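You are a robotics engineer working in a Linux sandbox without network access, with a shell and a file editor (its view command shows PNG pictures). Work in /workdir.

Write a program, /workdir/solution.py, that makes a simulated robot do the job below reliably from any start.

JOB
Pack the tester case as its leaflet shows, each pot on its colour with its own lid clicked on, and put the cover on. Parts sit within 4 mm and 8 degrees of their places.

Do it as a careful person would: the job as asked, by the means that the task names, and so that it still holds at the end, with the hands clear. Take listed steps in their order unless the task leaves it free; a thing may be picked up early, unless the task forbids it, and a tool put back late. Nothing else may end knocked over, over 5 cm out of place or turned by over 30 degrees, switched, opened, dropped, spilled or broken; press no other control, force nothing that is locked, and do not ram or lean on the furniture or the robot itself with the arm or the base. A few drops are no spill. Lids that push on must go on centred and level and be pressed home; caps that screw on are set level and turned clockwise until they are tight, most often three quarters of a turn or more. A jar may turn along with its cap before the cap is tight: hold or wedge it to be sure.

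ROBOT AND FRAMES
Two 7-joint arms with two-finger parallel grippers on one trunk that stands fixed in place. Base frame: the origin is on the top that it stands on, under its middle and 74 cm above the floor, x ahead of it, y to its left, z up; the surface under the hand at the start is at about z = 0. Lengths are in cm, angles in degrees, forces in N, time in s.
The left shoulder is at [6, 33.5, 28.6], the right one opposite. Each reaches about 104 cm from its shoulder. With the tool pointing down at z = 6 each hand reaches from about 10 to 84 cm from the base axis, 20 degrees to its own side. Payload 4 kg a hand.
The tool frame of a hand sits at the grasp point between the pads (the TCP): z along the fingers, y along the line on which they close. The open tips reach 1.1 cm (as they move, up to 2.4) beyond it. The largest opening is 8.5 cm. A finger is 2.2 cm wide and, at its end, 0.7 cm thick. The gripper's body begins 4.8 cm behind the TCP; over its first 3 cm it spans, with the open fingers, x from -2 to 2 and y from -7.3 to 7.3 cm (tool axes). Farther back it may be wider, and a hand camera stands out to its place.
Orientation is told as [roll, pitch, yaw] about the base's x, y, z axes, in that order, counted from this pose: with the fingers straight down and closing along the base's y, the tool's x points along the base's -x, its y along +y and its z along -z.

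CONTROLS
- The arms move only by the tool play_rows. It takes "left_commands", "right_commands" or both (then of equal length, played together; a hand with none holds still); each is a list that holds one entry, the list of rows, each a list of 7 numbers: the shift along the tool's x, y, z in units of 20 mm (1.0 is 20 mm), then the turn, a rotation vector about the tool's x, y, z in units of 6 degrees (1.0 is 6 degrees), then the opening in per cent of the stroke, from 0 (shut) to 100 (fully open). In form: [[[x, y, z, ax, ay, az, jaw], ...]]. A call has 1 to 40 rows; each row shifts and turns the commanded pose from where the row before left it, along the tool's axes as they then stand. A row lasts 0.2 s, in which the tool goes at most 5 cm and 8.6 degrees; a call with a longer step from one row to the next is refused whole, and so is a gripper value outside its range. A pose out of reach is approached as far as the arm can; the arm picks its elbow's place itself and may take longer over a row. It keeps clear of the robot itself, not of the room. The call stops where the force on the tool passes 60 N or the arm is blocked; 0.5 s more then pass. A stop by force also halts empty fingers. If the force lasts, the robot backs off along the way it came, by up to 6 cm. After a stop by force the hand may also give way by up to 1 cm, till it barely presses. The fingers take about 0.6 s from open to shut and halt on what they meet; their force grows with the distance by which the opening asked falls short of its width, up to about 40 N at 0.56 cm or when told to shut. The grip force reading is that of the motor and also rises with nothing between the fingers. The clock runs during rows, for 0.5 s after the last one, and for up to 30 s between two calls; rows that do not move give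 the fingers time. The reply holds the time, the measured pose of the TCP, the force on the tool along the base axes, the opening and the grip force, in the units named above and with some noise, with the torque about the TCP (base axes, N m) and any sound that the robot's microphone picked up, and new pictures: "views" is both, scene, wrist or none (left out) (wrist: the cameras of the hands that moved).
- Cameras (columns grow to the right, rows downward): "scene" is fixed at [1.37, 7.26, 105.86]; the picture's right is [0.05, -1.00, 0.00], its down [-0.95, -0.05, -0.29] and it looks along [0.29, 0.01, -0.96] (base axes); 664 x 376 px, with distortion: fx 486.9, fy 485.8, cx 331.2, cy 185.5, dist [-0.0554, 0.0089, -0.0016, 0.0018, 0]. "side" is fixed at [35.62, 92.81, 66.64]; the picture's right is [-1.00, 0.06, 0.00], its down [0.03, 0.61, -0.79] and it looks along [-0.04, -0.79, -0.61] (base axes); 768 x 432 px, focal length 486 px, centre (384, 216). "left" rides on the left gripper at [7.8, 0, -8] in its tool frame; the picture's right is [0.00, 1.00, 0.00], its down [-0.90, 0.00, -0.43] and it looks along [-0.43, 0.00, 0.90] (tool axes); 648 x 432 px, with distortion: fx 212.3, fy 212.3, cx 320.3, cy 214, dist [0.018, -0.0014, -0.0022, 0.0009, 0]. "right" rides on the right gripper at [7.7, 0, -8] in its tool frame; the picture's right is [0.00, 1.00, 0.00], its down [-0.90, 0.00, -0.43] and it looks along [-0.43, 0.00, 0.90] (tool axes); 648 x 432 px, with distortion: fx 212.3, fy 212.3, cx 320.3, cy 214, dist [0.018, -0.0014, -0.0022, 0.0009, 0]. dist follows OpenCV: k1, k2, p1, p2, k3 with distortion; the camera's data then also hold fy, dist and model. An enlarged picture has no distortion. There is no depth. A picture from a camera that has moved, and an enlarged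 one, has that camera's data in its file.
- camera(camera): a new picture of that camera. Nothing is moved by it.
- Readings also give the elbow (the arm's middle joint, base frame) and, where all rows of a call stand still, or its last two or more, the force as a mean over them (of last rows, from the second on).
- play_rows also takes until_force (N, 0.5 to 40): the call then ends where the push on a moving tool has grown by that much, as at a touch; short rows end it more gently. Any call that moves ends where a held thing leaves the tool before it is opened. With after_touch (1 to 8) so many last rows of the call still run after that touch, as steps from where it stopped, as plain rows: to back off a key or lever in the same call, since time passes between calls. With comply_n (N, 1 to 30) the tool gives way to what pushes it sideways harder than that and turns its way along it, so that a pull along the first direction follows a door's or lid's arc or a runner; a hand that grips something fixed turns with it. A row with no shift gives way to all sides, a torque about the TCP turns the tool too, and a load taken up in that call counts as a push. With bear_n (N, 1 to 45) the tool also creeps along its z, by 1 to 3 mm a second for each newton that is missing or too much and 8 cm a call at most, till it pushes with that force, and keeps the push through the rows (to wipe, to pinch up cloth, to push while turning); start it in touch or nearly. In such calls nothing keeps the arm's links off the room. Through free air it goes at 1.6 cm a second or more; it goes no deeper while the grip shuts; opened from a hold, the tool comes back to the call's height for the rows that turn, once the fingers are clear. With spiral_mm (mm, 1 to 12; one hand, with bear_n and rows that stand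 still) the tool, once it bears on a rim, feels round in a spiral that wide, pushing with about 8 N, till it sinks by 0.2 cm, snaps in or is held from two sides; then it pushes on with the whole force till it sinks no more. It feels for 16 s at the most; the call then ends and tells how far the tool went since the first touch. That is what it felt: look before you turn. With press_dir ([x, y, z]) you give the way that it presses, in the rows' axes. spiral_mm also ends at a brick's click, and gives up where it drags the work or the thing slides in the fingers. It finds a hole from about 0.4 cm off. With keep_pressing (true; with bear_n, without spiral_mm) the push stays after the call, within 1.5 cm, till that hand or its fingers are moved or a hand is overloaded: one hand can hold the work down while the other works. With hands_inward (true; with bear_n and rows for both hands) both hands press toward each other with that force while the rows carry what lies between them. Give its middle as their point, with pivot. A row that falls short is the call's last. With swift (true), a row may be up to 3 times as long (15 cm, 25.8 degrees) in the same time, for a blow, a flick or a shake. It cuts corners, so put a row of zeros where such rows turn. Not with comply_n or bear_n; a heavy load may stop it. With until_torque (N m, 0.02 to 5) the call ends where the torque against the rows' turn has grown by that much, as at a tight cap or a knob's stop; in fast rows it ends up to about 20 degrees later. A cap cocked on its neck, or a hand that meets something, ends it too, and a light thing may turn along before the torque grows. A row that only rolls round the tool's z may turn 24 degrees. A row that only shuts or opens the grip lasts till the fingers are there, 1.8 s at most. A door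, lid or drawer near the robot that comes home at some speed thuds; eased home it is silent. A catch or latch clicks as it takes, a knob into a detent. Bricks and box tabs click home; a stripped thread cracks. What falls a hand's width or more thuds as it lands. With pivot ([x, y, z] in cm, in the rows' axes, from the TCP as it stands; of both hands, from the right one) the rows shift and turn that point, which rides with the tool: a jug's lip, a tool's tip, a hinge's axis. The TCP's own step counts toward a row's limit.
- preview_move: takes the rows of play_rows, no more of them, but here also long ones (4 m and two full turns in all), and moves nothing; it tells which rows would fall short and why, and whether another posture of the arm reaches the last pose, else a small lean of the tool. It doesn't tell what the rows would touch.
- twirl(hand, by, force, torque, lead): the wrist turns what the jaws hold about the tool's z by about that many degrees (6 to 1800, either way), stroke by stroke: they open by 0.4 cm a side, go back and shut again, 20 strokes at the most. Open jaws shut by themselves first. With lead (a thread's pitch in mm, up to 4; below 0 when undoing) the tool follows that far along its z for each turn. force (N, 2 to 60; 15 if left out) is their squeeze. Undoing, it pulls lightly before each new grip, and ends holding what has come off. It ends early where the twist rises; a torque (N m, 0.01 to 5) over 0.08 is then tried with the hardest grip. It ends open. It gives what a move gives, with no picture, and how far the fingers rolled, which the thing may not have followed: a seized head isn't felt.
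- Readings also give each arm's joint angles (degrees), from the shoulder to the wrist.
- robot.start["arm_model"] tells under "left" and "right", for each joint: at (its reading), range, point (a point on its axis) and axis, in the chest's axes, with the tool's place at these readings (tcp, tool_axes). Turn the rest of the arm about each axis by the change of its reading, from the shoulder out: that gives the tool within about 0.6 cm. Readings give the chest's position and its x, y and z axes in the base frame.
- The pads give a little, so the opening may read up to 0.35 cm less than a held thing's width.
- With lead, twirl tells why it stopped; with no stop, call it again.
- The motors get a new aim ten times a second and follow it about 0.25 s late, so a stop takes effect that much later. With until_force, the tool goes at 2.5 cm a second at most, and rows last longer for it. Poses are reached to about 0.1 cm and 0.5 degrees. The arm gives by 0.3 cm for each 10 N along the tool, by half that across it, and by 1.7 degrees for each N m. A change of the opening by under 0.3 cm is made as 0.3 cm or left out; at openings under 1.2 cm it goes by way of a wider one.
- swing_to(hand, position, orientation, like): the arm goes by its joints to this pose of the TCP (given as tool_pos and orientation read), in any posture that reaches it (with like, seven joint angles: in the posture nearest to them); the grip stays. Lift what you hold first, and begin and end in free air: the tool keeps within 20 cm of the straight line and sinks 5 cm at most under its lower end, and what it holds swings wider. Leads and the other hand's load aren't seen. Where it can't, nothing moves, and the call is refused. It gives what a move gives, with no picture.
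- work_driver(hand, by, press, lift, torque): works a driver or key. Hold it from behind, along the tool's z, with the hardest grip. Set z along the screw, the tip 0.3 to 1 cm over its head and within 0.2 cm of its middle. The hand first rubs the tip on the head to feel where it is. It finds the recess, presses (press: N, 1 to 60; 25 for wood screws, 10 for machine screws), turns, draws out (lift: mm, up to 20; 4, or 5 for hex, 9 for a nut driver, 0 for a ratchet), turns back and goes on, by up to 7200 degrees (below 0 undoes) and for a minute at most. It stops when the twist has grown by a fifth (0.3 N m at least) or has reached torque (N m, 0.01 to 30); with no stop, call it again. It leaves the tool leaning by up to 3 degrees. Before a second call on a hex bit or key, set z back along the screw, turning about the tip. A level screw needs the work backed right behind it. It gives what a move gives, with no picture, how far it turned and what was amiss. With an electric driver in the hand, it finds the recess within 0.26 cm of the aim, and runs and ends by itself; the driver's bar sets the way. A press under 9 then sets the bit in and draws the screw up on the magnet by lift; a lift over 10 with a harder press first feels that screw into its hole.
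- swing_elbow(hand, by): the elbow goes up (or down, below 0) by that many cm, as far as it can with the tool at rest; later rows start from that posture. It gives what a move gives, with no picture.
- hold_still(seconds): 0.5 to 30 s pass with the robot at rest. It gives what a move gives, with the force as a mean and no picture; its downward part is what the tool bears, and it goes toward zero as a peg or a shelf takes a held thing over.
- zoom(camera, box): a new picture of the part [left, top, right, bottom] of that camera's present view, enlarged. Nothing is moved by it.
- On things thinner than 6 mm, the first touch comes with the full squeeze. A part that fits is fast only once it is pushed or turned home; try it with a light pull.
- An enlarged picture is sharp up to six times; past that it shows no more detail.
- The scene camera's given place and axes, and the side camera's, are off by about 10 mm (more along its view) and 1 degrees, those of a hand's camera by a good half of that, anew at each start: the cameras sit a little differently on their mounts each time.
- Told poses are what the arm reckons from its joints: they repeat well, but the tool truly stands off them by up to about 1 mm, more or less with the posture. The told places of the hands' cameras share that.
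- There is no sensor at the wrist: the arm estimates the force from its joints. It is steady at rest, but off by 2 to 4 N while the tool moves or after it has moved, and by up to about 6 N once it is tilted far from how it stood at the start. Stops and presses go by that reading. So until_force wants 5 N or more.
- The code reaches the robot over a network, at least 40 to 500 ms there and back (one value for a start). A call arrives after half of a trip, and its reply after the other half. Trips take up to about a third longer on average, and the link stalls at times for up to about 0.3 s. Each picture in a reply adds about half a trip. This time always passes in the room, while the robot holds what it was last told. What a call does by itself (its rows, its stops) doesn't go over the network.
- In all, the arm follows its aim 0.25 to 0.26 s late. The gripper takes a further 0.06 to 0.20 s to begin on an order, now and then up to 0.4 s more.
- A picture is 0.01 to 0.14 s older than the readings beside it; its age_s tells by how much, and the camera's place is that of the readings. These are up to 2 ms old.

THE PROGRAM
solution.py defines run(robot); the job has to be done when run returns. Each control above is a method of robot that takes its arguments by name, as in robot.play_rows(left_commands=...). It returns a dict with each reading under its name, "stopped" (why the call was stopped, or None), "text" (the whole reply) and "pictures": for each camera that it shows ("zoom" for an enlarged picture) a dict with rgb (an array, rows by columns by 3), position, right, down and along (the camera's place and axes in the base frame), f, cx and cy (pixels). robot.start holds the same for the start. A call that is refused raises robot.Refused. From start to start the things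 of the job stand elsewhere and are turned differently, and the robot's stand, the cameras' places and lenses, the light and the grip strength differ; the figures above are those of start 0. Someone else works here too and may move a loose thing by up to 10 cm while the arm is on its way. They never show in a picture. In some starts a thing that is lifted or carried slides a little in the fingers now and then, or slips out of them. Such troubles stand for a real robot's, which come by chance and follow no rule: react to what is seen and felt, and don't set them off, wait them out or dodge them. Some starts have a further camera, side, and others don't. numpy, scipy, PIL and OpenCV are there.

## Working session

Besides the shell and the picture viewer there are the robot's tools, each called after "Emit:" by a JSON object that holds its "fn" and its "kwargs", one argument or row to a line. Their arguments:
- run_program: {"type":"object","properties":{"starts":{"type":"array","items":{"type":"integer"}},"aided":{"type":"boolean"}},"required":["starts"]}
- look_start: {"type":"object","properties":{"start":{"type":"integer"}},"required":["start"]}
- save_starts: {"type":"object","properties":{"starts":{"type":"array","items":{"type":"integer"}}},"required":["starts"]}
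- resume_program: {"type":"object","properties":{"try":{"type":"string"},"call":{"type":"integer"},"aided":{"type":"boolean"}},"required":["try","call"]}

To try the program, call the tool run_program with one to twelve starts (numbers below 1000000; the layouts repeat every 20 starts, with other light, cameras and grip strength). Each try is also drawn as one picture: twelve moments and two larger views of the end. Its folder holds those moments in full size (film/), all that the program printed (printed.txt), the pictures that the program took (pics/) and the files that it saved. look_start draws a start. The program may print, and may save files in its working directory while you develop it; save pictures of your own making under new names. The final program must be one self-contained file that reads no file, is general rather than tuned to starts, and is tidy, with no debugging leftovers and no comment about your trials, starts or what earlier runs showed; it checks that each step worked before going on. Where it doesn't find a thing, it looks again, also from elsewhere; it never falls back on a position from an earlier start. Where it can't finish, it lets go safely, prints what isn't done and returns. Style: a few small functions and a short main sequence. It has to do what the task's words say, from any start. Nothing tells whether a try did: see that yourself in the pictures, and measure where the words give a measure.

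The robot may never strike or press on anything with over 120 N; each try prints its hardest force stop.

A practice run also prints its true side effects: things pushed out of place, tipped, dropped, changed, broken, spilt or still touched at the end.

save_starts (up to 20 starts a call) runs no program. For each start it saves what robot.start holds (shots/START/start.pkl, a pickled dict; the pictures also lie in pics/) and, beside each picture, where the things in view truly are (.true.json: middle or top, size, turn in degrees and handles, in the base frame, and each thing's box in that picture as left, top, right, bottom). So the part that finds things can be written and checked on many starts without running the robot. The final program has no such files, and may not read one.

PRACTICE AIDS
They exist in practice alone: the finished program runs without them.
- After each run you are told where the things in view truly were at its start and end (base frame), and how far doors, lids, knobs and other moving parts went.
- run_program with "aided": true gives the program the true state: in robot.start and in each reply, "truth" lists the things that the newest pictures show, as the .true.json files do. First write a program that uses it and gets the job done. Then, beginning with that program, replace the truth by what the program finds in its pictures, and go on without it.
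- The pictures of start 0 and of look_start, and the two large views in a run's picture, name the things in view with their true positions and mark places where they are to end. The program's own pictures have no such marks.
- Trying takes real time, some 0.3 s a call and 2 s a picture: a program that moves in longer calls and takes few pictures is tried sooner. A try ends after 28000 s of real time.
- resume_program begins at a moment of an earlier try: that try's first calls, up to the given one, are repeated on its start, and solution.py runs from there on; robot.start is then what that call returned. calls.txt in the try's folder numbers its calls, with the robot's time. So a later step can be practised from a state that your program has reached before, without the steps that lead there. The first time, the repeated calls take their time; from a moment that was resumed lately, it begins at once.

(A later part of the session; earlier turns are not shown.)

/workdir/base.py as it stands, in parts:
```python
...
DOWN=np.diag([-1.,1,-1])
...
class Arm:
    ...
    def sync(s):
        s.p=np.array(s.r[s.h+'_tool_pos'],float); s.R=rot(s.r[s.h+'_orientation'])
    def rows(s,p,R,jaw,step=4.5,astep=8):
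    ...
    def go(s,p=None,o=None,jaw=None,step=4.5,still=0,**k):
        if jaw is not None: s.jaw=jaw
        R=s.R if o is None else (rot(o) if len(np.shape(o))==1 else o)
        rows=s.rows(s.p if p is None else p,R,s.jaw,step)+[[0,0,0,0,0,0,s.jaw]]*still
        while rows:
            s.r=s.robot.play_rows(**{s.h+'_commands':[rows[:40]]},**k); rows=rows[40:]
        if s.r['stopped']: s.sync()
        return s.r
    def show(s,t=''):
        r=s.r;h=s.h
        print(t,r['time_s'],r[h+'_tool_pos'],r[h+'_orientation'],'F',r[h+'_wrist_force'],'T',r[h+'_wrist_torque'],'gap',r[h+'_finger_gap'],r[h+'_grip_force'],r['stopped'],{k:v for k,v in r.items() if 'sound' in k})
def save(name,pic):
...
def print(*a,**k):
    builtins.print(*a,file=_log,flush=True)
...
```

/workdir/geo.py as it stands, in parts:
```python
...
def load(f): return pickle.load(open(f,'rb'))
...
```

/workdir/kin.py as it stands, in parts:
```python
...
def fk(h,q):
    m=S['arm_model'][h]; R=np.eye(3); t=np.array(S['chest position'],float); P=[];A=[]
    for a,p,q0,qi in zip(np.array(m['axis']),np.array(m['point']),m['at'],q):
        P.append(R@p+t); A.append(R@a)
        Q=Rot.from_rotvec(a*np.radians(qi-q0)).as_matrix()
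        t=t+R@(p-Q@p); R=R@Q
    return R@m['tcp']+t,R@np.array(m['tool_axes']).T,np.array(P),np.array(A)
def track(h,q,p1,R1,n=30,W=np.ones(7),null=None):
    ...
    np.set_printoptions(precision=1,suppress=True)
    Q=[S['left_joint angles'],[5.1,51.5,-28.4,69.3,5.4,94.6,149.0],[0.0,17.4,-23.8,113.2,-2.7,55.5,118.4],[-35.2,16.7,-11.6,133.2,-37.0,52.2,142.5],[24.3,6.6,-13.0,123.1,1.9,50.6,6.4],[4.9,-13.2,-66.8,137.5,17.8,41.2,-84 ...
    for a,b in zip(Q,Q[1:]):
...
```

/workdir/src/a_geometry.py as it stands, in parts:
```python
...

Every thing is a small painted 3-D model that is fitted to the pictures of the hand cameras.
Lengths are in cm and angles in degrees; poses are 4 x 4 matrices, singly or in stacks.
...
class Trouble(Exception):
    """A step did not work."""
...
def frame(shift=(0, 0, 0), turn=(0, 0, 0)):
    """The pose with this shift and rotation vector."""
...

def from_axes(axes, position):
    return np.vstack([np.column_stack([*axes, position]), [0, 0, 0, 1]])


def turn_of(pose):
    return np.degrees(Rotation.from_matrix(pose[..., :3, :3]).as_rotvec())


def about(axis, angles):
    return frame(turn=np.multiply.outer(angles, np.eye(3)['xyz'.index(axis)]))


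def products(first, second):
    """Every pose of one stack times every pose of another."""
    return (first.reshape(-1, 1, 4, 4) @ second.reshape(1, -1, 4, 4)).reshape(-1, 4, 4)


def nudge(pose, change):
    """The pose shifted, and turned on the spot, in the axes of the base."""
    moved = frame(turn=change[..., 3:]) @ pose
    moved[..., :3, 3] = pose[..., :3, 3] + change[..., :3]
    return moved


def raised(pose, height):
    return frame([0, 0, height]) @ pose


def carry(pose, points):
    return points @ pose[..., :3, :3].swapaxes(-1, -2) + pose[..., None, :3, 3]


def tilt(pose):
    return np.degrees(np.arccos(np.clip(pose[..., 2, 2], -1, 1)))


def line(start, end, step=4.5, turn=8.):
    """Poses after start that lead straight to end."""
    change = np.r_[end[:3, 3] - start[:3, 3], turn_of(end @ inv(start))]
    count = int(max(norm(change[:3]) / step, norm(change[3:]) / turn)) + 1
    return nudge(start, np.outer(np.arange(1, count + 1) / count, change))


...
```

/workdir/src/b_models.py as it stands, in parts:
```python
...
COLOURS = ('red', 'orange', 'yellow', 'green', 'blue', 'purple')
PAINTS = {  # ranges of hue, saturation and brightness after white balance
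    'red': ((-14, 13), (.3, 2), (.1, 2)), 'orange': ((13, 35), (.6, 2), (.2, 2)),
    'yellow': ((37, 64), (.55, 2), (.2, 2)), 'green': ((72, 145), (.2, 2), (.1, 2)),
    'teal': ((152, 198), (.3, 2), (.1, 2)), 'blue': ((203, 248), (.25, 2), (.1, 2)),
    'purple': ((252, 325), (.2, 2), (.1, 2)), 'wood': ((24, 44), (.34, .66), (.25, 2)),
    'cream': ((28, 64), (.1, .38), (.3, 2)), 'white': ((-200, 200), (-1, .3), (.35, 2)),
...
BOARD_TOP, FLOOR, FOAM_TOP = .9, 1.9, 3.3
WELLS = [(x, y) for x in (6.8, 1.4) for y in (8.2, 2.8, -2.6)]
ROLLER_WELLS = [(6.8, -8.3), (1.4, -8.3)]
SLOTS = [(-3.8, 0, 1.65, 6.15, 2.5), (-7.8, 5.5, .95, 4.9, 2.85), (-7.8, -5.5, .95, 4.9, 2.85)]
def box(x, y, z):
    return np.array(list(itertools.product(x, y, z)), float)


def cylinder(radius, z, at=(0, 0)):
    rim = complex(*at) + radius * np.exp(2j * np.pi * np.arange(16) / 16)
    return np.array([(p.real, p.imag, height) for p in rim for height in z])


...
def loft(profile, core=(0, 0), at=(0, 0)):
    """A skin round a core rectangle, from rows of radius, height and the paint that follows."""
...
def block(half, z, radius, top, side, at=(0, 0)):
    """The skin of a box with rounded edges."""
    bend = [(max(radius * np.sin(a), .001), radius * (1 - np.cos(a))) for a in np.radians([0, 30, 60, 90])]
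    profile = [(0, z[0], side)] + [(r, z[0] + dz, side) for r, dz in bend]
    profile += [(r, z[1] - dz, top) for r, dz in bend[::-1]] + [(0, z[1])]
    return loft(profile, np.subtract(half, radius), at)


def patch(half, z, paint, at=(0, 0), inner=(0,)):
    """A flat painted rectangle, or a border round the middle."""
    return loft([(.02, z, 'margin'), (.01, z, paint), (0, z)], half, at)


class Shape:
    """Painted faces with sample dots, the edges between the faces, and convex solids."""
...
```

```bash
cd /workdir/src; python - <<'E'
s=open('b_models.py').read()
s=s.replace('''def patch(half, z, paint, at=(0, 0), inner=(0,)):
    """A flat painted rectangle, or a border round the middle."""''','''def patch(half, z, paint, at=(0, 0)):
    """The skin of a flat painted rectangle."""''')
s+='''

def case_shape():
    skins = [block((9.95, 11.75), (BOARD_TOP, FLOOR), .05, 'base', 'base'),
             block((9.5, 11.3), (FLOOR, FOAM_TOP), .01, 'foam', 'shade')]
    for at, radius, paint in zip(WELLS + ROLLER_WELLS, [1.85] * 6 + [1.55] * 2, COLOURS + ('base',) * 2):
        skins.append(loft([(radius + .1, FOAM_TOP, 'rim'), (radius, FOAM_TOP, 'shade'), (radius, FLOOR, 'base'),
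                           (1.2, FLOOR, paint), (0, FLOOR)], at=at))
    solids = [box((-9.95, 9.95), (-11.75, 11.75), (BOARD_TOP, FLOOR)), box((-9.5, 9.5), (-11.3, 11.3), (FLOOR, FOAM_TOP))]
    for (x, y, wide, long, gap), side in itertools.product(SLOTS, (1, -1)):
        solids.append(box((x - wide - .3, x + wide + .3), (y + side * gap, y + side * (long + .3)), (FOAM_TOP, 3.9)))
    return Shape(skins, solids, 'blue')


def pot_shape(colour):
    profile = [(0, -2, 'white'), (1.65, -2, 'white'), (1.8, -1.85, 'white'), (1.8, -1.7, colour), (1.8, 1, 'white'),
               (1.8, 1.2, 'white'), (1.6, 1.25, 'white'), (1.47, 2, 'white'), (1.04, 2, colour), (0, 2)]
    return Shape([loft(profile)], [cylinder(1.8, (-2, 1.2)), cylinder(1.55, (1.2, 2))], colour)


def lid_shape(colour):
    profile = [(0, -.6), (1.8, -.6), (1.9, -.5), (1.9, .5), (1.8, .6), (0, .6)]
    return Shape([loft([row + (colour,) for row in profile])], [cylinder(1.9, (-.6, .6))], colour)


def roller_shape():
    profile = [(0, -2.5, 'hole'), (.3, -2.5, 'yellow'), (.6, -2.5, 'cream'), (1.34, -2.5, 'cream'), (1.5, -2.3, 'cream'),
               (1.5, 2.3, 'cream'), (1.34, 2.5, 'cream'), (.6, 2.5, 'yellow'), (.3, 2.5, 'hole'), (0, 2.5)]
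    return Shape([loft(profile)], [cylinder(1.5, (-2.5, 2.5))], 'cream')


def swatch_shape():
    skins = [block((6, 1.5), (-.7, .7), .1, 'card', 'card'), patch((1, 1.3), .7, 'white', (4.8, 0))]
    skins += [patch((.68, 1.15), .7, colour, (2.9 - 1.5 * k, 0)) for k, colour in enumerate(COLOURS)]
    return Shape(skins, [box((-6, 6), (-1.5, 1.5), (-.7, .7))], 'green')


def brush_shape():
    skins = [block((2.8, .7), (-.6, .6), .5, 'teal', 'teal', (-1.95, 0)),
             block((.85, .8), (-.6, .6), .15, 'steel', 'steel', (1.7, 0)),
             block((1.1, .72), (-.5, .5), .2, 'wood', 'wood', (3.65, 0))]
    return Shape(skins, [box((-4.75, 4.75), (-.8, .8), (-.6, .6))], 'teal')


def cover_shape():
    skins = [block((11.75, 9.95), (-4.1, 2.1), .01, 'glass', 'glass'), block((4, .8), (2.1, 4.1), .3, 'wood', 'wood'),
             loft([(5, 2.1, 'pale'), (2, 2.1)], (4, .8))]
    solids = [box((-11.75, 11.75), (-9.95, 9.95), (-4.1, 2.1)), box((-4, 4), (-.8, .8), (2.1, 4.1))]
    return Shape(skins, solids, 'wood', clear=True)


def board_shape():
    skins = [block((16, 42), (0, BOARD_TOP), .01, 'wood', 'shade'), loft([(3, 0, 'pale'), (.5, 0)], (16, 42))]
    return Shape(skins, [box((-16, 16), (-42, 42), (-1, BOARD_TOP))])


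class Thing:
    """A shape, where it is believed to be, and where in the case it belongs."""

    def __init__(self, name, shape, pose=None):
        self.name, self.shape, self.pose = name, shape, pose

    def corners(self):
        return carry(self.pose, self.shape.corners)

    def distance(self, points):
        """How far the points are from the thing; below 0 inside it."""
        local = carry(inv(self.pose), points)
        return np.min([(local @ solid[:, :3].T + solid[:, 3]).max(-1) for solid in self.shape.solids], 0)

    def hides(self, eye, points, margin):
        """Which points the thing, grown by a margin, hides from the eye."""
        local, hidden = carry(inv(self.pose), np.vstack([eye, points])), False
        for solid in self.shape.solids:
            heights = local @ solid[:, :3].T + solid[:, 3] - margin
            fall = heights[0] - heights[1:] + 1e-9
            crossing = heights[0] / fall
            hidden |= np.where(fall > 0, crossing, 0).max(1) < np.where(fall < 0, crossing, 1).min(1).clip(max=1)
        return hidden
'''
open('b_models.py','w').write(s)
E
cat > c_vision.py <<'E'


# ---------------------------------------------------------------- vision

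def evidence(hsv, ranges):
    """From -1 to 1: how well these colours lie within the ranges of a paint."""
    away = abs(hsv - np.mean(ranges, -1))
    away[..., 0] = 180 - abs(180 - away[..., 0])
    return np.clip(((np.ptp(ranges, axis=-1) / 2 - away) / (3, .05, .05)).min(-1), -1, 1)


class View:
    """A picture of a hand camera, without distortion and with the hand's own parts masked."""

    def __init__(self, picture, arm):
        self.f, self.centre, rgb = picture['f'], np.array([picture['cx'], picture['cy']]), picture['rgb']
        if 'dist' in picture:
            lens = np.array([[self.f, 0, picture['cx']], [0, self.f, picture['cy']], [0, 0, 1]])
            rgb = cv2.undistort(rgb, lens, np.array(picture['dist'], float))
        self.rgb = cv2.GaussianBlur(np.float32(rgb * arm.gains / 255), (0, 0), .8)
        self.hsv = cv2.cvtColor(self.rgb, cv2.COLOR_RGB2HSV)
        self.told = from_axes([picture[axis] for axis in ('right', 'down', 'along')], picture['position'])
        self.camera = self.told @ arm.mount
        self.eye = self.camera[:3, 3]
        self.mask = np.pad(np.ones(np.subtract(rgb.shape[:2], 10), np.uint8), 5)
        for solid in finger_solids(arm.gap, .12) + PALM[:1]:
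            outline = np.int32(self.project(carry(arm.pose, solid)))
            cv2.fillConvexPoly(self.mask, cv2.convexHull(outline), 0)

    def project(self, points):
        local = carry(inv(self.camera), points)
        return self.centre + self.f * local[..., :2] / local[..., 2:].clip(min=.5)

    def cast(self, pixels, height):
        """The points at this height that these pixels show."""
        rays = np.column_stack([(pixels - self.centre) / self.f, np.ones(len(pixels))]) @ self.camera[:3, :3].T
        return self.eye + rays * (height - self.eye[2]) / rays[:, 2:].clip(max=-.01)

    def pixels(self, points):
        column, row = np.moveaxis(self.project(points).round().astype(int), -1, 0)
        return row.clip(0, self.mask.shape[0] - 1), column.clip(0, self.mask.shape[1] - 1)

    def blobs(self, paint, height):
        """Where patches of a paint lie, if they are at this height."""
        found = np.uint8(evidence(self.hsv, PAINTS[paint]) > 0) & self.mask
        _, _, sizes, middles = cv2.connectedComponentsWithStats(cv2.morphologyEx(found, cv2.MORPH_OPEN, np.ones((3, 3))))
        points = self.cast(middles[1:], height)
        return points[sizes[1:, -1] * (norm(points - self.eye, axis=1) / self.f) ** 2 > 1]

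    def votes(self, shape, poses):
        """For each pose and sample dot: how much it shows, and how well its paint agrees."""
        dots = carry(poses, shape.dots)
        sight = self.eye - dots
        facing = (sight * (shape.dot_normals @ poses[..., :3, :3].swapaxes(-1, -2))).sum(-1) / norm(sight, axis=-1)
        at = self.pixels(dots)
        return facing.clip(min=0) * self.mask[at], evidence(self.hsv[at], shape.dot_ranges)

    def shows(self, points, thing, others):
        shown = self.mask[self.pixels(points)] > 0
        for other in others:
            if not other.shape.clear:
                shown &= ~other.hides(self.eye, points, -.1 if other is thing else .15)
        return shown

    def match(self, thing, others, reach):
        """Points on the thing's visible edges, their normals in the picture, and the edges found there."""
        used = thing.shape.outline(carry(inv(thing.pose), self.eye[None]))
        used[used] = self.shows(carry(thing.pose, thing.shape.edges[used]), thing, others)
        local = thing.shape.edges[used]
        points = carry(thing.pose, local)
        pixels = self.project(points)
        along = self.project(carry(thing.pose, local + .01 * thing.shape.tangents[used])) - pixels
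        normals = along[:, ::-1] * (1, -1) / (norm(along, axis=1, keepdims=True) + 1e-9)
        scale = self.f / norm(points - self.eye, axis=1, keepdims=True)
        span = np.maximum(reach * scale, 2) * normals
        steps = np.linspace(-1, 1, 33)
        trail = pixels[:, None] + steps[:, None] * span[:, None]
        slope = norm(self.colours(trail + .7 * normals[:, None]) - self.colours(trail - .7 * normals[:, None]), axis=-1)
        peak = (slope[:, 1:-1] >= slope[:, :-2]) & (slope[:, 1:-1] >= slope[:, 2:]) & (slope[:, 1:-1] > .012)
        best = (peak * slope[:, 1:-1] * np.exp(-steps[1:-1] ** 2)).argmax(1)
        before, top, after = np.take_along_axis(slope, best[:, None] + np.arange(3), 1).T
        shift = steps[best + 1] + ((after - before) / (2 * top - before - after + 1e-9)).clip(-1, 1) / 32
        shift[~peak.any(1)] = 50
        return local, normals / (np.maximum(reach / 4 * scale, .4)), pixels + shift[:, None] * span

    def colours(self, pixels):
        if not pixels.size:
            return np.zeros(pixels.shape[:-1] + (3,))
        return cv2.remap(self.rgb, np.float32(pixels), None, cv2.INTER_CUBIC)


def score(shape, poses, views):
    return sum(np.multiply(*view.votes(shape, poses)).sum(-1) for view in views)


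def search(shape, poses, views, freedom, settle=lambda poses: poses):
    """The pose near one of these whose paints agree best with the views."""
    for spread in (1, .7, .45, .3, .2, .1):
        seeds = poses[np.arange(max(120, 12 * len(poses))) % len(poses)]
        changes = RANDOM.normal(0, spread, (len(seeds), len(freedom))) @ freedom
        poses = settle(np.concatenate([poses, nudge(seeds, changes)]))
        poses = poses[np.argsort(-score(shape, poses, views))[:int(3 + 12 * spread)]]
    return poses[0]


def agreement(thing, views, others):
    """How much of the thing the views show, and how well that agrees with its paints (-1 to 1)."""
    shown = agreed = 0
    for view in views:
        weights, votes = view.votes(thing.shape, thing.pose)
        weights *= view.shows(carry(thing.pose, thing.shape.dots), thing, others)
        shown, agreed = shown + weights.sum(), agreed + weights @ votes
    return shown, agreed / (shown + 1e-9)


def fit(thing, views, others, freedom, reach=.3):
    """Moves the thing onto the edges in the views. Returns the share of its edges that are met."""
    start, amounts = thing.pose, np.zeros(len(freedom))
    probes = np.vstack([amounts, .01 * np.eye(len(freedom))])
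    for span in (reach, reach * .6, max(reach * .3, .1), .1):
        matches = [view.match(thing, others, span) for view in views]
        for _ in range(4):
            poses = nudge(start, (amounts + probes) @ freedom)
            misses = np.hstack([((view.project(carry(poses, local)) - found) * normals).sum(-1)
                                for view, (local, normals, found) in zip(views, matches)])
            slopes, weights = (misses[1:] - misses[0]) / .01, .2 / (1 + misses[0] ** 2 / 4) ** 2
            amounts -= np.linalg.solve(slopes * weights @ slopes.T + np.eye(len(freedom)),
                                       slopes * weights @ misses[0] + amounts)
        thing.pose = nudge(start, amounts @ freedom)
    return np.sum(abs(misses[0]) < 2) / (misses.shape[1] + 5)
E
cat > d_arm.py <<'E'


# ---------------------------------------------------------------- arms

FULL_GAP = 8.5
PALM = [cylinder(3.8, (-6.5, -13)), box((-5.8, 0), (-1.8, 1.8), (-7.2, -11.3)),
        box((6.4, 10.8), (-2.2, 2.2), (-7.5, -12)), box((0, 7.5), (-4.7, 4.7), (-13.5, -17))]
LINK_RADII = np.array([8.5, 6, 5.5, 6.5, 8.5, 6, 5, 5.5, 6.5, 5.5, 5.5, 8, 8])


def tip_reach(gap):
    """How far the finger tips stand beyond the TCP."""
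    return np.sqrt(5.67 ** 2 - (gap / 2 - .54) ** 2) - 3.18


def finger_solids(gap, grown=0.):
    half, tip = gap / 2 - grown, tip_reach(gap) + grown
    pad = [(half, tip), (half + .75 + 2 * grown, tip), (half + 1.4, tip - 1.3), (half + 1.4, tip - 3.8), (half, tip - 3.8)]
    links = [(half + .2, tip - 3.8), (half + 1.4, tip - 3), (half + 3.1, tip - 4.8), (7, -6.5), (7, -9), (.7, -8)]
    return [np.array([(x, side * y, z) for y, z in section for x in (-wide - grown, wide + grown)])
            for side in (1, -1) for section, wide in ((pad, 1.1), (links, 1.8))]


def spread_points(solids):
    """Points at the corners of the solids and between them."""
    points = [a + share * (b - a) for solid in solids for a, b in itertools.combinations(solid, 2)
              for share in (0, .25, .5, .75, 1)]
    grid = np.array([point / (.35 if point[2] > -1.5 else 1.5) for point in points]).round()
    return np.array(points)[np.unique(grid, axis=0, return_index=True)[1]]


class Arm:
    """One arm: its readings, its kinematics and its moves."""

    def __init__(self, robot, side):
        model, chest = robot.start['arm_model'][side], from_axes(robot.start['chest axes'], robot.start['chest position'])
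        self.robot, self.side, self.mount, self.gains = robot, side, np.eye(4), np.ones(3)
        self.rest, self.limits = np.array(model['at']), np.array(model['range'])
        self.tool = chest @ from_axes(model['tool_axes'], model['tcp'])
        self.places, self.axes = carry(chest, np.array(model['point'])), model['axis'] @ chest[:3, :3].T
        self.twists = [np.vstack([np.column_stack([np.cross(np.eye(3), axis), np.cross(place, axis)]), np.zeros(4)])
                       for place, axis in zip(self.places, self.axes)]
        self.read(robot.start)
        self.opening = FULL_GAP

    def read(self, reply):
        self.reply, self.gap = reply, reply[self.side + '_finger_gap']
        self.angles = np.array(reply[self.side + '_joint angles'])
        turn = Rotation.from_euler('xyz', reply[self.side + '_orientation'], degrees=True).as_rotvec(degrees=True)
        self.pose = frame(reply[self.side + '_tool_pos'], turn) @ DOWN

    def chain(self, angles):
        """Tool poses, joint places and joint axes for rows of joint angles."""
        link, places, axes = np.tile(np.eye(4), (len(angles), 1, 1)), [], []
        for place, axis, twist, angle in zip(self.places, self.axes, self.twists, np.radians(angles - self.rest).T):
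            places.append(link[:, :3, :3] @ place + link[:, :3, 3])
            axes.append(link[:, :3, :3] @ axis)
            link = link @ (np.eye(4) + np.sin(angle)[:, None, None] * twist + (1 - np.cos(angle))[:, None, None] * twist @ twist)
        return link @ self.tool, np.stack(places, 1), np.stack(axes, 1)

    def solve(self, poses, angles, steps, free=np.ones(7)):
        """Joint angles for the poses by least-norm steps, and whether they get there."""
        for _ in range(steps):
            tools, places, axes = self.chain(angles)
            error = np.hstack([(poses - tools)[:, :3, 3] / 100, np.radians(turn_of(poses @ inv(tools)))])
            slopes = np.dstack([np.cross(axes, tools[:, None, :3, 3] - places) / 100, axes]) * free[:, None]
            step = np.degrees(slopes @ np.linalg.solve(slopes.swapaxes(1, 2) @ slopes + 1e-5 * np.eye(6), error[..., None]))[..., 0]
            angles = angles + step / np.maximum(1, abs(step).max(1, keepdims=True) / 35)
        return angles, norm(error, axis=1) < .005

    def upright(self, poses, swivel=0):
        """Joint angles for the poses with the elbow on top, and whether they get there."""
        x, y, _ = (carry(poses, np.array([[0, 0, -31.]]))[:, 0] - self.places[1]).T
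        angles = np.tile([0, 20., swivel, 100, 0, 60, 0], (len(poses), 1))
        angles[:, 0] = np.degrees(np.arctan2(y, x)) * self.axes[0, 2] + swivel
        angles, reached = self.solve(poses, angles, 12, np.arange(7) != 2)
        return (angles + 180) % 360 - 180, reached

    def spheres(self, angles):
        """The middles of a row of spheres that enclose the arm."""
        tools, places, _ = self.chain(angles)
        ends = [places[:, 1], places[:, 3], places[:, 5], tools[:, :3, 3]]
        shares = [(k, share) for k in range(2) for share in (0, .25, .5, .75)] + [(2, s) for s in (0, .2, .4, .6, .8)]
        return np.stack([ends[k] + share * (ends[k + 1] - ends[k]) for k, share in shares], 1)

    def play(self, poses, opening=None, rest=0, **options):
        """Takes the TCP through these poses, with the jaws at this opening."""
        self.opening = self.opening if opening is None else min(opening, FULL_GAP)
        path = np.array([self.pose, *poses])
        path = np.concatenate([path] + [path[-1:]] * rest)
        steps = inv(path[:-1]) @ path[1:]
        rows = np.column_stack([steps[:, :3, 3] / 2, turn_of(steps) / 6, np.full(len(steps), 100 * self.opening / FULL_GAP)])
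        self.read(self.robot.play_rows(**{self.side + '_commands': [rows.tolist()]}, **options))

    def swing(self, angles):
        """Changes the posture and leaves the TCP where it is."""
        orientation = Rotation.from_matrix((self.pose @ DOWN)[:3, :3]).as_euler('xyz', degrees=True)
        self.read(self.robot.swing_to(hand=self.side, position=self.pose[:3, 3].tolist(),
                                      orientation=orientation.tolist(), like=angles.tolist()))

    def view(self, points=None):
        """A new picture: the whole of it, or enlarged to show these points."""
        if points is None:
            return View(self.robot.camera(camera=self.side)['pictures'][self.side], self)
        whole = self.robot.start['pictures'][self.side]
        local = carry(inv(self.pose @ self.camera_in_hand @ self.mount), points)
        pixels = (whole['cx'], whole['cy']) + whole['f'] * local[:, :2] / local[:, 2:].clip(min=.5)
        size = np.array(whole['rgb'].shape[1::-1])
        half = size / 2 * np.clip((np.ptp(pixels, axis=0) / size).max(), 1 / 5, 1)
        middle = np.clip((pixels.min(0) + pixels.max(0)) / 2, half, size - half)
        edges = np.r_[middle - half, middle + half].astype(int).tolist()
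        return View(self.robot.zoom(camera=self.side, box=edges)['pictures']['zoom'], self)
E
python - <<'E'
s=open('/workdir/src/d_arm.py').read()
s=s.replace('''        self.opening = FULL_GAP

''','''        self.opening, picture = FULL_GAP, robot.start['pictures'][side]
        self.camera_in_hand = inv(self.pose) @ camera_pose(picture)

''',1)
open('/workdir/src/d_arm.py','w').write(s)
s=open('/workdir/src/c_vision.py').read()
s=s.replace('''        self.told = from_axes([picture[axis] for axis in ('right', 'down', 'along')], picture['position'])
''','''        self.told = camera_pose(picture)
''').replace('''class View:''','''def camera_pose(picture):
    return from_axes([picture[axis] for axis in ('right', 'down', 'along')], picture['position'])


class View:''')
open('/workdir/src/c_vision.py','w').write(s)
E
cd /workdir; cat src/[a-d]_*.py > core.py; python - <<'E'
from core import *
import pickle,time
np.set_printoptions(precision=1,suppress=True,linewidth=200)
class R: pass
r=R(); r.start=pickle.load(open('shots/0/start.pkl','rb'))
for side in('left','right'):
    A=Arm(r,side)
    print(A.chain(A.angles[None])[0][0]-A.pose)
    P=products(frame([[35,0,5],[45,-25,5],[10,15,5],[24,21,5],[14,-23,5]]),about('z',[90,180,-90])@DOWN)
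    for sw in (0,30,-30):
        t=time.time(); q,ok=A.upright(P,sw); print(time.time()-t,ok.astype(int))
        if sw!=-30: print(np.c_[q,A.chain(q)[1][:,3]][1::3])
t=time.time(); S=[f() for f in (case_shape,roller_shape,swatch_shape,brush_shape,cover_shape,board_shape)]+[pot_shape('red'),lid_shape('red')]; print(time.time()-t,[len(s.edges) for s in S])
t=time.time(); print(len(spread_points(finger_solids(5)+PALM)),time.time()-t)
E
```

```text
[[ 0.  -0.   0.   0.1]
 [-0.  -0.  -0.   0.1]
 [-0.  -0.   0.   0. ]
 [ 0.   0.   0.   0. ]]
0.005043745040893555 [1 1 1 1 1 1 1 1 1 1 1 1 1 1 1]
[[ 48.5  38.    0.  107.   -0.   34.9 -48.5  23.6  13.9  61.7]
 [ 56.   69.3   0.   34.5  -0.   76.2 -56.   28.5   0.7  43.5]
 [ 77.1  23.    0.  153.3  -0.1   3.7 -77.   10.2  17.1  67.3]
 [ 33.4  23.9   0.  147.7  -0.1   8.4 -33.3  20.5  24.1  67.1]
 [ 81.8  49.8   0.   79.2  -0.   51.  -81.8  11.2   1.3  55.7]]
0.003962278366088867 [1 1 1 1 1 1 1 1 1 1 1 1 1 1 1]
[[ 68.7  40.6  30.  107.9 -30.6  39.7 -20.6  16.6   7.5  60.3]
 [ 63.6  70.3  30.   35.4 -28.7  78.6 -46.4  24.2  -2.3  42.5]
 [ 99.6  24.5  30.  154.2 -70.5  12.7  -1.8   3.7  15.4  66.8]
 [ 56.2  25.5  30.  148.6 -54.9  15.3  25.2  16.8  18.   66.4]
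 [ 97.8  52.3  30.   80.  -28.7  55.4 -61.    2.1  -0.2  54.1]]
0.004423618316650391 [1 1 1 1 1 1 1 1 1 1 1 1 1 1 1]
[[ 0.  -0.   0.   0. ]
 [-0.  -0.   0.   0.1]
 [-0.   0.   0.   0. ]
 [ 0.   0.   0.   0. ]]
0.004258394241333008 [1 1 1 1 1 1 1 1 1 1 1 1 1 1 1]
[[ 48.5  38.    0.  107.1   0.   34.9 -48.5  23.6 -13.9  61.7]
 [ 11.4  34.8   0.  115.1   0.   30.1 -11.4  29.7 -28.8  63.1]
 [ 85.1  41.6   0.   98.4   0.   40.  -85.1   8.9  -5.2  60. ]
 [ 71.4  50.2   0.   78.4   0.   51.5 -71.4  16.8  -2.5  55.5]
 [ 50.7  23.7   0.  163.9  -0.   -7.6 -50.7  17.1 -20.2  67.1]]
0.0044939517974853516 [1 1 1 1 1 1 1 1 1 1 1 1 1 1 1]
[[  68.7   40.5   30.   107.9  -30.6   39.7  -20.5   16.6   -7.5   60.4]
 [  32.5   37.2   30.   115.9  -31.8   35.    19.2   28.   -19.7   61.9]
 [ 104.1   44.2   30.    99.3  -29.7   44.7  -59.5   -0.6   -4.2   58.5]
 [  87.4   52.6   30.    79.2  -28.7   55.8  -50.9    8.2    0.6   53.9]
 [  70.8   24.9   30.   164.7 -118.2   13.8   75.8   12.5  -16.2   66.6]]
0.004426717758178711 [1 1 1 1 1 1 1 1 1 1 1 1 1 1 1]
0.06047487258911133 [10555, 2075, 4802, 3216, 5676, 4565, 2244, 1614]
596 0.015590190887451172
```

```bash
cd /workdir; python - <<'E'
from core import *
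import pickle,time
np.set_printoptions(precision=0,suppress=True,linewidth=200)
class R: pass
for i in range(20):
    r=R(); r.start=pickle.load(open(f'shots/{i}/start.pkl','rb'))
    A=Arm(r,'right'); print(i,A.angles)
    for sw in (0,30,60):
        q,ok=A.upright(A.pose[None],sw)
        T,P,_=A.chain(np.linspace(A.angles,q[0],20)); d=(T-A.pose)[:,:3,3]
        if i in(0,1,4,5,11,15,16): print('   ',sw,q[0],d.min(0),d.max(0),tilt(T@DOWN).max().round(),P[:,3,1].min().round(1))
E
```

```text
0 [-17.  14. -47.  94.  11.  76. 149.]
    0 [ 20.  10.   0.  95.   0.  75. 160.] [-0. -0. -1.] [0. 0. 0.] 1.0 -36.7
    30 [ 45.  10.  30.  96.  -5.  76. 166.] [-0. -0. -1.] [0. 0. 0.] 3.0 -36.7
    60 [ 67.  14.  60.  97. -12.  77. 175.] [-0. -0. -3.] [0. 0. 0.] 6.0 -36.7
1 [  42.   22.   66.   83.  -20.   88. -157.]
    0 [  -2.   14.    0.   82.   -0.   84. -178.] [-0. -0. -2.] [0. 0. 0.] 3.0 -34.0
    30 [  20.   15.   30.   82.   -7.   85. -170.] [-0. -0. -1.] [0. 0. 0.] 1.0 -29.8
    60 [  39.   20.   60.   83.  -17.   87. -160.] [-0. -0. -0.] [0. 0. 0.] 0.0 -24.3
2 [  21.   33.   53.   81.  -27.   79. -148.]
3 [  27.   31.   60.   83.  -27.   81. -147.]
4 [-16.  12. -39. 101.   8.  70. 155.]
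    0 [ 17.   8.   0. 102.   0.  69. 163.] [-0. -0. -0.] [0. 0. 0.] 1.0 -35.8
    30 [ 43.   9.  30. 103.  -5.  69. 169.] [-0. -0. -1.] [-0.  0. -0.] 2.0 -35.8
    60 [ 66.  12.  60. 104. -11.  71. 177.] [-0. -1. -2.] [ 0.  0. -0.] 4.0 -35.8
5 [-128.  -47.  -77.   99.  -46.   93. -127.]
    0 [  1.  12.   0. 100.   0.  68. 179.] [-6. -2.  0.] [ 0.  3. 14.] 18.0 -34.4
    30 [  25.   12.   30.  101.   -7.   68. -173.] [-7. -2. -0.] [ 0.  3. 17.] 24.0 -33.5
    60 [  47.   17.   60.  102.  -15.   70. -163.] [-7. -2.  0.] [ 0.  4. 19.] 31.0 -33.6
6 [  30.   31.   54.   80.  -25.   81. -157.]
7 [-16.  16. -46.  95.  12.  74. 148.]
8 [-26.  19. -42.  93.  13.  73. 161.]
9 [-10.  18. -45.  91.  13.  76. 143.]
10 [  27.   25.   53.   95.  -21.   71. -150.]
11 [-109.  -42.  -66.   99.  -38.   98. -137.]
    0 [ 12.   2.   0. 101.   0.  77. 169.] [-6. -2.  0.] [0. 1. 9.] 12.0 -33.5
    30 [ 40.   2.  30. 102.  -1.  77. 170.] [-7. -3. -0.] [ 0.  2. 11.] 17.0 -34.6
    60 [ 69.   2.  60. 102.  -1.  77. 171.] [-7. -4. -0.] [ 0.  2. 13.] 22.0 -36.3
12 [-12.  16. -46.  84.  12.  84. 145.]
13 [-19.  10. -43.  90.   7.  83. 156.]
14 [  24.   14.   56.   87.  -12.   84. -148.]
15 [   2.   23.   39.   92.  -15.   70. -140.]
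    0 [ -25.   21.    0.   91.    0.   68. -155.] [-0. -0. -1.] [0. 0. 0.] 1.0 -39.8
    30 [  -4.   22.   30.   92.  -11.   70. -143.] [-0. -0. -0.] [0. 0. 0.] 0.0 -34.8
    60 [  14.   29.   60.   92.  -25.   74. -130.] [-0. -0. -0.] [0. 0. 0.] 1.0 -33.2
16 [-128.  -49.  -76.   99.  -47.   94. -127.]
    0 [  1.  12.   0. 100.   0.  68. 179.] [-7. -2. -0.] [ 0.  3. 15.] 19.0 -34.4
    30 [  26.   13.   30.  101.   -7.   68. -174.] [-7. -2. -0.] [ 0.  4. 18.] 25.0 -33.5
    60 [  47.   17.   60.  102.  -16.   70. -163.] [-7. -3. -0.] [ 0.  4. 20.] 32.0 -33.6
17 [  44.   29.   71.   89.  -27.   82. -151.]
18 [   4.   14.   38.   95.   -9.   74. -144.]
19 [  40.   37.   68.   83.  -34.   83. -151.]
```

```bash
cd /workdir/src; python - <<'E'
s=open('d_arm.py').read()
s=s.replace('''        self.camera_in_hand = inv(self.pose) @ camera_pose(picture)
''','''        self.camera_in_hand, self.parked = inv(self.pose) @ camera_pose(picture), self.angles
        view = View(picture, self)
        self.gains = WOOD_RGB / 255 / np.median(view.rgb[evidence(view.hsv, PAINTS['wood']) * view.mask > 0], 0)
''')
s=s.replace('''        path = np.array([self.pose, *poses])
        path = np.concatenate([path] + [path[-1:]] * rest)
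        steps''','''        corners = [self.pose, *poses, *[poses[-1]] * rest]
        path = np.concatenate([[self.pose], *map(line, corners, corners[1:])])
        steps''')
s=s.replace('''        self.read(self.robot.play_rows(**{self.side + '_commands': [rows.tolist()]}, **options))
''','''        for first in range(0, len(rows), 40):
            self.read(self.robot.play_rows(**{self.side + '_commands': [rows[first:first + 40].tolist()]}, **options))
            if self.reply['stopped']:
                break
''')
open('d_arm.py','w').write(s)
s=open('a_geometry.py').read()
s=s.replace('def line(start, end, step=4.5, turn=8.):','def line(start, end, step=4.8, turn=8.3):')
open('a_geometry.py','w').write(s)
E
cat > e_bench.py <<'E'


# ---------------------------------------------------------------- the bench and moves over it

FLAT = np.diag([1, 1, 0, 0, 0, 1.])[[0, 1, 5]]
JOINT_MARGINS = np.array([10, 6, 95, 3, 10, 6, 12])
HAND_POINTS = spread_points(finger_solids(FULL_GAP) + finger_solids(3) + PALM)
PARKING = {'left': (32, 60, 32), 'right': (36, -31, 36)}


def fixture(*solids):
    return Shape([block((1, 1), (0, 1), .1, '', '')], solids)


class Bench:
    """All that is known of the room, and moves of the arms that keep clear of it."""

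    def __init__(self, robot):
        self.arms, self.busy = [Arm(robot, 'left'), Arm(robot, 'right')], None
        self.board, self.case = Thing('board', board_shape(), frame([36, 10, 0])), Thing('case', case_shape())
        leaflets = np.vstack([box((16.3, 40), (-44, 44), (0,)), box((31.5, 40), (-44, 44), (27,))])
        walls = box((-99, 99), (-99, -59.7), (0, 150)), box((36, 99), (-99, 99), (0, 150))
        self.room = Thing('room', fixture(leaflets, *walls), self.board.pose)
        pole = np.vstack([cylinder(2.2, (9,), (-2.4, 0)), cylinder(2.2, (80,), (-17, 0))])
        self.stand = Thing('stand', fixture(cylinder(5, (0, 7)), box((-13, 7.5), (-3, 3), (6.5, 11)), pole), np.eye(4))
        self.fixed = [Thing('table', fixture(box((-99, 99), (-99, 99), (-9, 0))), np.eye(4)), self.room, self.stand]
        self.fixed += [Thing('base', fixture(cylinder(4.8, (0, 22)), cylinder(7, (22, 34))), frame(arm.places[0] * (1, 1, 0)))
                       for arm in self.arms]
        self.parts = []

    def things(self):
        return [thing for thing in [self.case] + self.parts if thing.pose is not None]

    def clearance(self, tools, points, skip=()):
        """For each obstacle and tool pose, the least distance from these points of the hand."""
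        world, gaps = carry(tools, points), []
        for thing in self.fixed + [self.board] + self.things():
            if thing not in skip:
                corners, distance = thing.corners(), np.full(world.shape[:2], 4.)
                near = ((world > corners.min(0) - 4) & (world < corners.max(0) + 4)).all(-1)
                distance[near] = thing.distance(world[near]).clip(max=4)
                gaps.append(distance.min(1) - (thing in self.fixed[1:]))
        return np.array(gaps)

    def slack(self, arm, angles):
        """How well each posture keeps from the joints' limits, the room and the other arm; it is usable above 0."""
        other = self.arms[arm is self.arms[0]]
        spheres, limits = arm.spheres(angles), np.minimum(angles - arm.limits[:, 0], arm.limits[:, 1] - angles)
        apart = norm(spheres[:, :, None] - other.spheres(other.parked[None]), axis=-1) - LINK_RADII - LINK_RADII[:, None]
        room = np.minimum(self.room.distance(spheres), self.stand.distance(spheres)) - LINK_RADII
        return np.column_stack([(limits - JOINT_MARGINS) / 4, (angles[:, 5] - 8) / 4, room[:, 1:11] - 1,
                                apart.min(2) - 3]).min(1)

    def postures(self, arm, tools):
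        """The best joint angles for each tool pose, and their slack."""
        options = [arm.upright(tools, swivel) for swivel in (20, 50, -10)]
        slacks = np.array([np.where(reached, self.slack(arm, angles), -9) for angles, reached in options])
        best, index = slacks.clip(max=4).argmax(0), np.arange(len(tools))
        return np.array([angles for angles, _ in options])[best, index], slacks[best, index]

    def route(self, arm, start, goal, points=HAND_POINTS, skip=(), floor=10.5):
        """A free path up, across and down, or None."""
        for extra, bend in itertools.product((0, 3.5, 8, 16), (0, .5, 1)):
            ends = np.array([raised(pose, max(0, floor + extra - carry(pose, points)[:, 2].min())) for pose in (start, goal)])
            angles, _ = arm.upright(ends)
            if start is arm.pose:
                angles[0, 6] += 360 * round((arm.angles[6] - angles[0, 6]) / 360)
            count = int(max(norm((ends[1] - ends[0])[:3, 3]) / 4.2, abs(angles[1] - angles[0]).max() / 7.5)) + 1
            across = arm.chain(np.linspace(*angles, 2 * count + 1))[0]
            straight = np.linspace(*ends[:, :3, 3], len(across))
            across[:, :3, 3] = straight + bend * (across[:, :3, 3] - straight) * (1, 1, 0)
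            across[[0, -1]] = ends
            if self.clearance(across[1:], points, skip).min() > 1 and self.postures(arm, across[len(across) // 4:])[1].min() > 0:
                return [*line(start, ends[0]), ends[0], *across[2::2], *line(ends[1], goal)]

    def safe_steps(self, arm, path):
        """How many poses of the path the arm can take before its elbow drifts too far."""
        angles = [arm.angles[None]]
        for pose in path:
            angles.append(arm.solve(pose[None], angles[-1], 3)[0])
        slack = self.slack(arm, np.vstack(angles))
        return np.argmin(np.r_[slack[1:] >= min(0, slack[0] - .05), False])

    def travel(self, arm, goal, then=(), opening=None, **load):
        """Moves the TCP to the goal, in a posture from which the poses in then can follow."""
        path, swung = self.route(arm, arm.pose, goal, **load), False
        if path is None:
            raise Trouble('there is no free way')
        while (safe := self.safe_steps(arm, [*path, *then])) < len(path) + len(then):
            safe = min(safe, np.flatnonzero([pose[2, 3] >= max(arm.pose[2, 3], goal[2, 3]) - 9 for pose in path]).max(initial=-1) + 1, len(path) - 1)
            if safe:
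                self.move(arm, path[:safe])
            elif swung:
                raise Trouble('the arm has no posture for the way')
            arm.swing(self.postures(arm, arm.pose[None])[0][0])
            path, swung = path[safe:], True
        self.move(arm, path, opening)

    def move(self, arm, path, opening=None):
        arm.play(path, opening, rest=1)
        if arm.reply['stopped'] or norm((arm.pose - path[-1])[:3, 3]) > 1:
            raise Trouble(f'the {arm.side} hand did not get through: {arm.reply["stopped"]}')

    def best_pose(self, arm, tools, costs=0):
        """The easiest of these poses in free air."""
        slack = np.minimum(self.postures(arm, tools)[1], self.clearance(tools, HAND_POINTS).min(0) * 2 - 3)
        if slack.max() < 0:
            raise Trouble(f'the {arm.side} hand cannot get there')
        return tools[np.argmin(np.where(slack < 0, 99, costs + 2 * np.exp(-slack / 2)))]

    def park(self, arm):
        yaws = np.arange(90, 271, 45)
        self.travel(arm, self.best_pose(arm, frame(PARKING[arm.side]) @ about('z', yaws) @ DOWN, abs(yaws - 180) / 200))
        arm.parked, self.busy = arm.angles, None

    def use(self, arm):
        """Gets the other arm out of the way."""
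        if self.busy not in (arm, None):
            self.park(self.busy)
        self.busy = arm

    def aim(self, arm, target, distance, yaw=180):
        """Brings the hand camera over the target."""
        self.use(arm)
        turns = np.array(list(itertools.product((0, -20, 20), (0, -20, 20), range(-150, 181, 30))))
        sight = carry(arm.camera_in_hand, distance * np.array([[0, -.24, .97]]))[0]
        tools = frame(target) @ about('z', yaw + turns[:, 2]) @ DOWN @ frame(turn=turns * (1, 1, 0)) @ frame(-sight)
        self.travel(arm, self.best_pose(arm, tools, abs(turns) @ (.04, .04, .02)), opening=FULL_GAP)

    def find_case(self, views):
        """Looks for the case by the colours of its wells."""
        case, spots = self.case, np.vstack([view.blobs('blue', FLOOR) for view in views]) * (1, 1, 0)
        seeds = about('z', np.arange(0, 360, 15)) @ frame(np.negative(WELLS[4] + (0,)))
        if len(spots):
            poses = products(frame(spots), seeds)
            poses = poses[np.argsort(-score(case.shape, poses, views))[:12]]
            case.pose = search(case.shape, poses, views, FLAT * [[.8], [.8], [6]])
            if fit(case, views, [case], np.diag([1, 1, 1, 1, 1, 2]), 1) > .4:
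                return True
        case.pose = None
        return False

    def find_board(self, views):
        board, freedom = self.board, FLAT * [[4], [8], [1]]
        board.pose = search(board.shape, frame(self.case.pose[:3, 3] * (1, 1, 0) + (6, 0, 0))[None], views, freedom)
        fit(board, views, self.things(), freedom, 2)
        self.room.pose = board.pose

    def calibrate(self, arm):
        """Finds how the hand camera sits on its mount, from views of the case from three sides."""
        case, views, seen = self.case, [], []
        middle, (x, y, _) = case.pose[:3, 3] + (0, 0, FOAM_TOP), case.pose[:3, 3] - arm.places[0]
        for side in np.array([100, 0, -100]) * (1 if arm.angles[6] * arm.axes[0, 2] < 0 else -1):
            self.aim(arm, middle, 30, 180 + np.degrees(np.arctan2(y, x)) - side)
            view = arm.view(carry(frame(middle), box((-14, 14), (-14, 14), (0,))))
            if self.find_case([view]):
                views.append(view)
                seen.append(view.project(case.corners()[:16]))
                last = case.pose
        if len(views) < 2:
            raise Trouble('the case cannot be made out')

        def misses(x):
            for view in views:
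                view.camera = view.told @ frame(x[:3], x[3:6])
            case.pose = frame([*x[6:8], 0], [0, 0, x[8]])
            return np.r_[np.ravel([view.project(case.corners()[:16]) for view in views]) - np.ravel(seen), x[:6] / 4]

        x = least_squares(misses, np.r_[np.zeros(6), last[:2, 3], turn_of(last)[2]], loss='soft_l1').x
        arm.mount = frame(x[:3], x[3:6])
        return misses(x)
E
cd /workdir; cat src/[a-e]_*.py > core.py; python - <<'E'
from core import *
import pickle,time
np.set_printoptions(precision=2,suppress=True,linewidth=200)
class R: pass
for i in range(20):
    r=R(); r.start=pickle.load(open(f'shots/{i}/start.pkl','rb'))
    B=Bench(r); L=B.arms[0]; v=View(r.start['pictures']['left'],L); t=time.time()
    ok=B.find_case([v])
    print(i,[a.gains for a in B.arms],ok,ok and (B.case.pose[:3,3],turn_of(B.case.pose)),time.time()-t,end=' ')
    if ok: B.find_board([v]); print(B.board.pose[:3,3],turn_of(B.board.pose)[2],end='')
    print()
E
```

```text
0 [array([1.11, 1.16, 1.22]), array([0.97, 0.98, 0.97])] True (array([30.9 , 14.49,  0.17]), array([-0.62, -0.31,  0.36])) 0.0691368579864502 [43.23  2.81  0.  ] 0.25065715301322244
1 [array([0.99, 0.99, 0.96]), array([1.05, 1.06, 1.06])] True (array([30.84, 14.74,  0.86]), array([-1.12,  0.59,  0.17])) 0.06667947769165039 [37.2  -2.62  0.  ] -1.0844944031082195
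2 [array([1.11, 1.11, 1.09]), array([0.89, 0.89, 0.85])] True (array([26.3 ,  9.71,  0.7 ]), array([-0.52,  0.5 ,  0.22])) 0.0585789680480957 [39.19  9.42  0.  ] 2.516361893713113
3 [array([1.3 , 1.33, 1.34]), array([1.03, 1.  , 0.97])] True (array([32.44, 10.2 , -0.17]), array([-1.47, -0.53,  0.16])) 0.06102871894836426 [46.44  8.11  0.  ] 0.2915140645395663
4 [array([1.04, 1.06, 1.12]), array([1.06, 1.02, 1.03])] True (array([31.77, 15.08, -0.07]), array([ 0.24,  0.64, -0.27])) 0.06711864471435547 [44.03 23.9   0.  ] 0.35670454405678376
5 [array([1.38, 1.38, 1.36]), array([1.17, 1.16, 1.11])] True (array([32.36, 15.25, -0.3 ]), array([-0.04, -0.  ,  0.43])) 0.07269525527954102 [46.44 15.19  0.  ] -0.264495002442927
6 [array([1.19, 1.18, 1.2 ]), array([1.25, 1.23, 1.26])] True (array([31.47, 14.92,  0.98]), array([-1.32, -0.35,  0.09])) 0.06656312942504883 [42.24  5.47  0.  ] 2.7530469208303785
7 [array([1.28, 1.22, 1.18]), array([1.12, 1.07, 1.01])] True (array([32.33, 15.1 , -0.14]), array([-1.6 , -0.68, -0.12])) 0.07620477676391602 [43.85 13.43  0.  ] -0.8861222003561073
8 [array([1.71, 1.84, 1.98]), array([1.33, 1.31, 1.3 ])] True (array([80.49, -5.15,  0.41]), array([ -0.14,   0.51, -29.8 ])) 0.07521772384643555 [100.42 -36.69   0.  ] -0.9743298854966989
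9 [array([1.33, 1.26, 1.2 ]), array([1.22, 1.22, 1.22])] True (array([31.73, 14.74,  0.09]), array([-0.75, -0.18, -0.02])) 0.07330894470214844 [42.31  2.46  0.  ] -3.228390464839108
10 [array([1.17, 1.18, 1.17]), array([1.23, 1.18, 1.12])] True (array([31.64,  5.5 ,  0.6 ]), array([-0.66, -0.56,  0.57])) 0.07340741157531738 [37.33 -9.44  0.  ] -0.6904251388344674
11 [array([1.23, 1.25, 1.24]), array([1.12, 1.11, 1.06])] True (array([26.24, 10.1 ,  0.5 ]), array([-1.08, -0.29,  0.15])) 0.07425808906555176 [32.06 -7.26  0.  ] -0.06041621666501987
12 [array([1.27, 1.27, 1.27]), array([1.52, 1.52, 1.52])] True (array([31.78, 16.04, -0.15]), array([-0.34, -0.2 , -0.02])) 0.07419514656066895 [43.34 14.27  0.  ] -0.4208761652712307
13 [array([1.09, 1.11, 1.13]), array([1.05, 1.03, 1.  ])] True (array([31.71, 15.86,  0.8 ]), array([ 1.08, -0.07, -0.06])) 0.06519079208374023 [39.65 -2.42  0.  ] -2.6034351002880327
14 [array([1.57, 1.51, 1.39]), array([1.39, 1.39, 1.34])] True (array([31.11,  5.46,  0.54]), array([-0.29, -0.81,  0.74])) 0.07137584686279297 [43.25  6.15  0.  ] -1.0425347973865828
15 [array([1.03, 1.01, 0.98]), array([1.12, 1.08, 1.06])] True (array([31.5 , -4.72,  0.14]), array([-0.39,  0.48,  0.29])) 0.07455801963806152 [45.66 -8.41  0.  ] -1.5426460896465362
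16 [array([1.4 , 1.46, 1.54]), array([1.25, 1.23, 1.23])] True (array([32.02,  5.39,  1.04]), array([-0.37,  0.5 , -1.97])) 0.07757115364074707 [43.52  4.01  0.  ] 2.535225201441622
17 [array([1.26, 1.21, 1.16]), array([1.11, 1.09, 1.05])] True (array([30.72, 15.18,  0.83]), array([-0.45,  0.12, -0.11])) 0.0744013786315918 [48.93 21.68  0.  ] -1.5047290520563734
18 [array([1.22, 1.22, 1.22]), array([1.32, 1.32, 1.29])] True (array([96.06, 62.42, -0.18]), array([   0.39,   -0.76, -165.32])) 0.06011152267456055 [112.59  61.16   0.  ] -1.8961828939190428
19 [array([1.35, 1.26, 1.22]), array([1.14, 1.1 , 1.06])] True (array([30.99, 14.99,  0.76]), array([-1.55, -0.67,  0.24])) 0.06855964660644531 [45.07 14.83  0.  ] -1.0469798852292436
```

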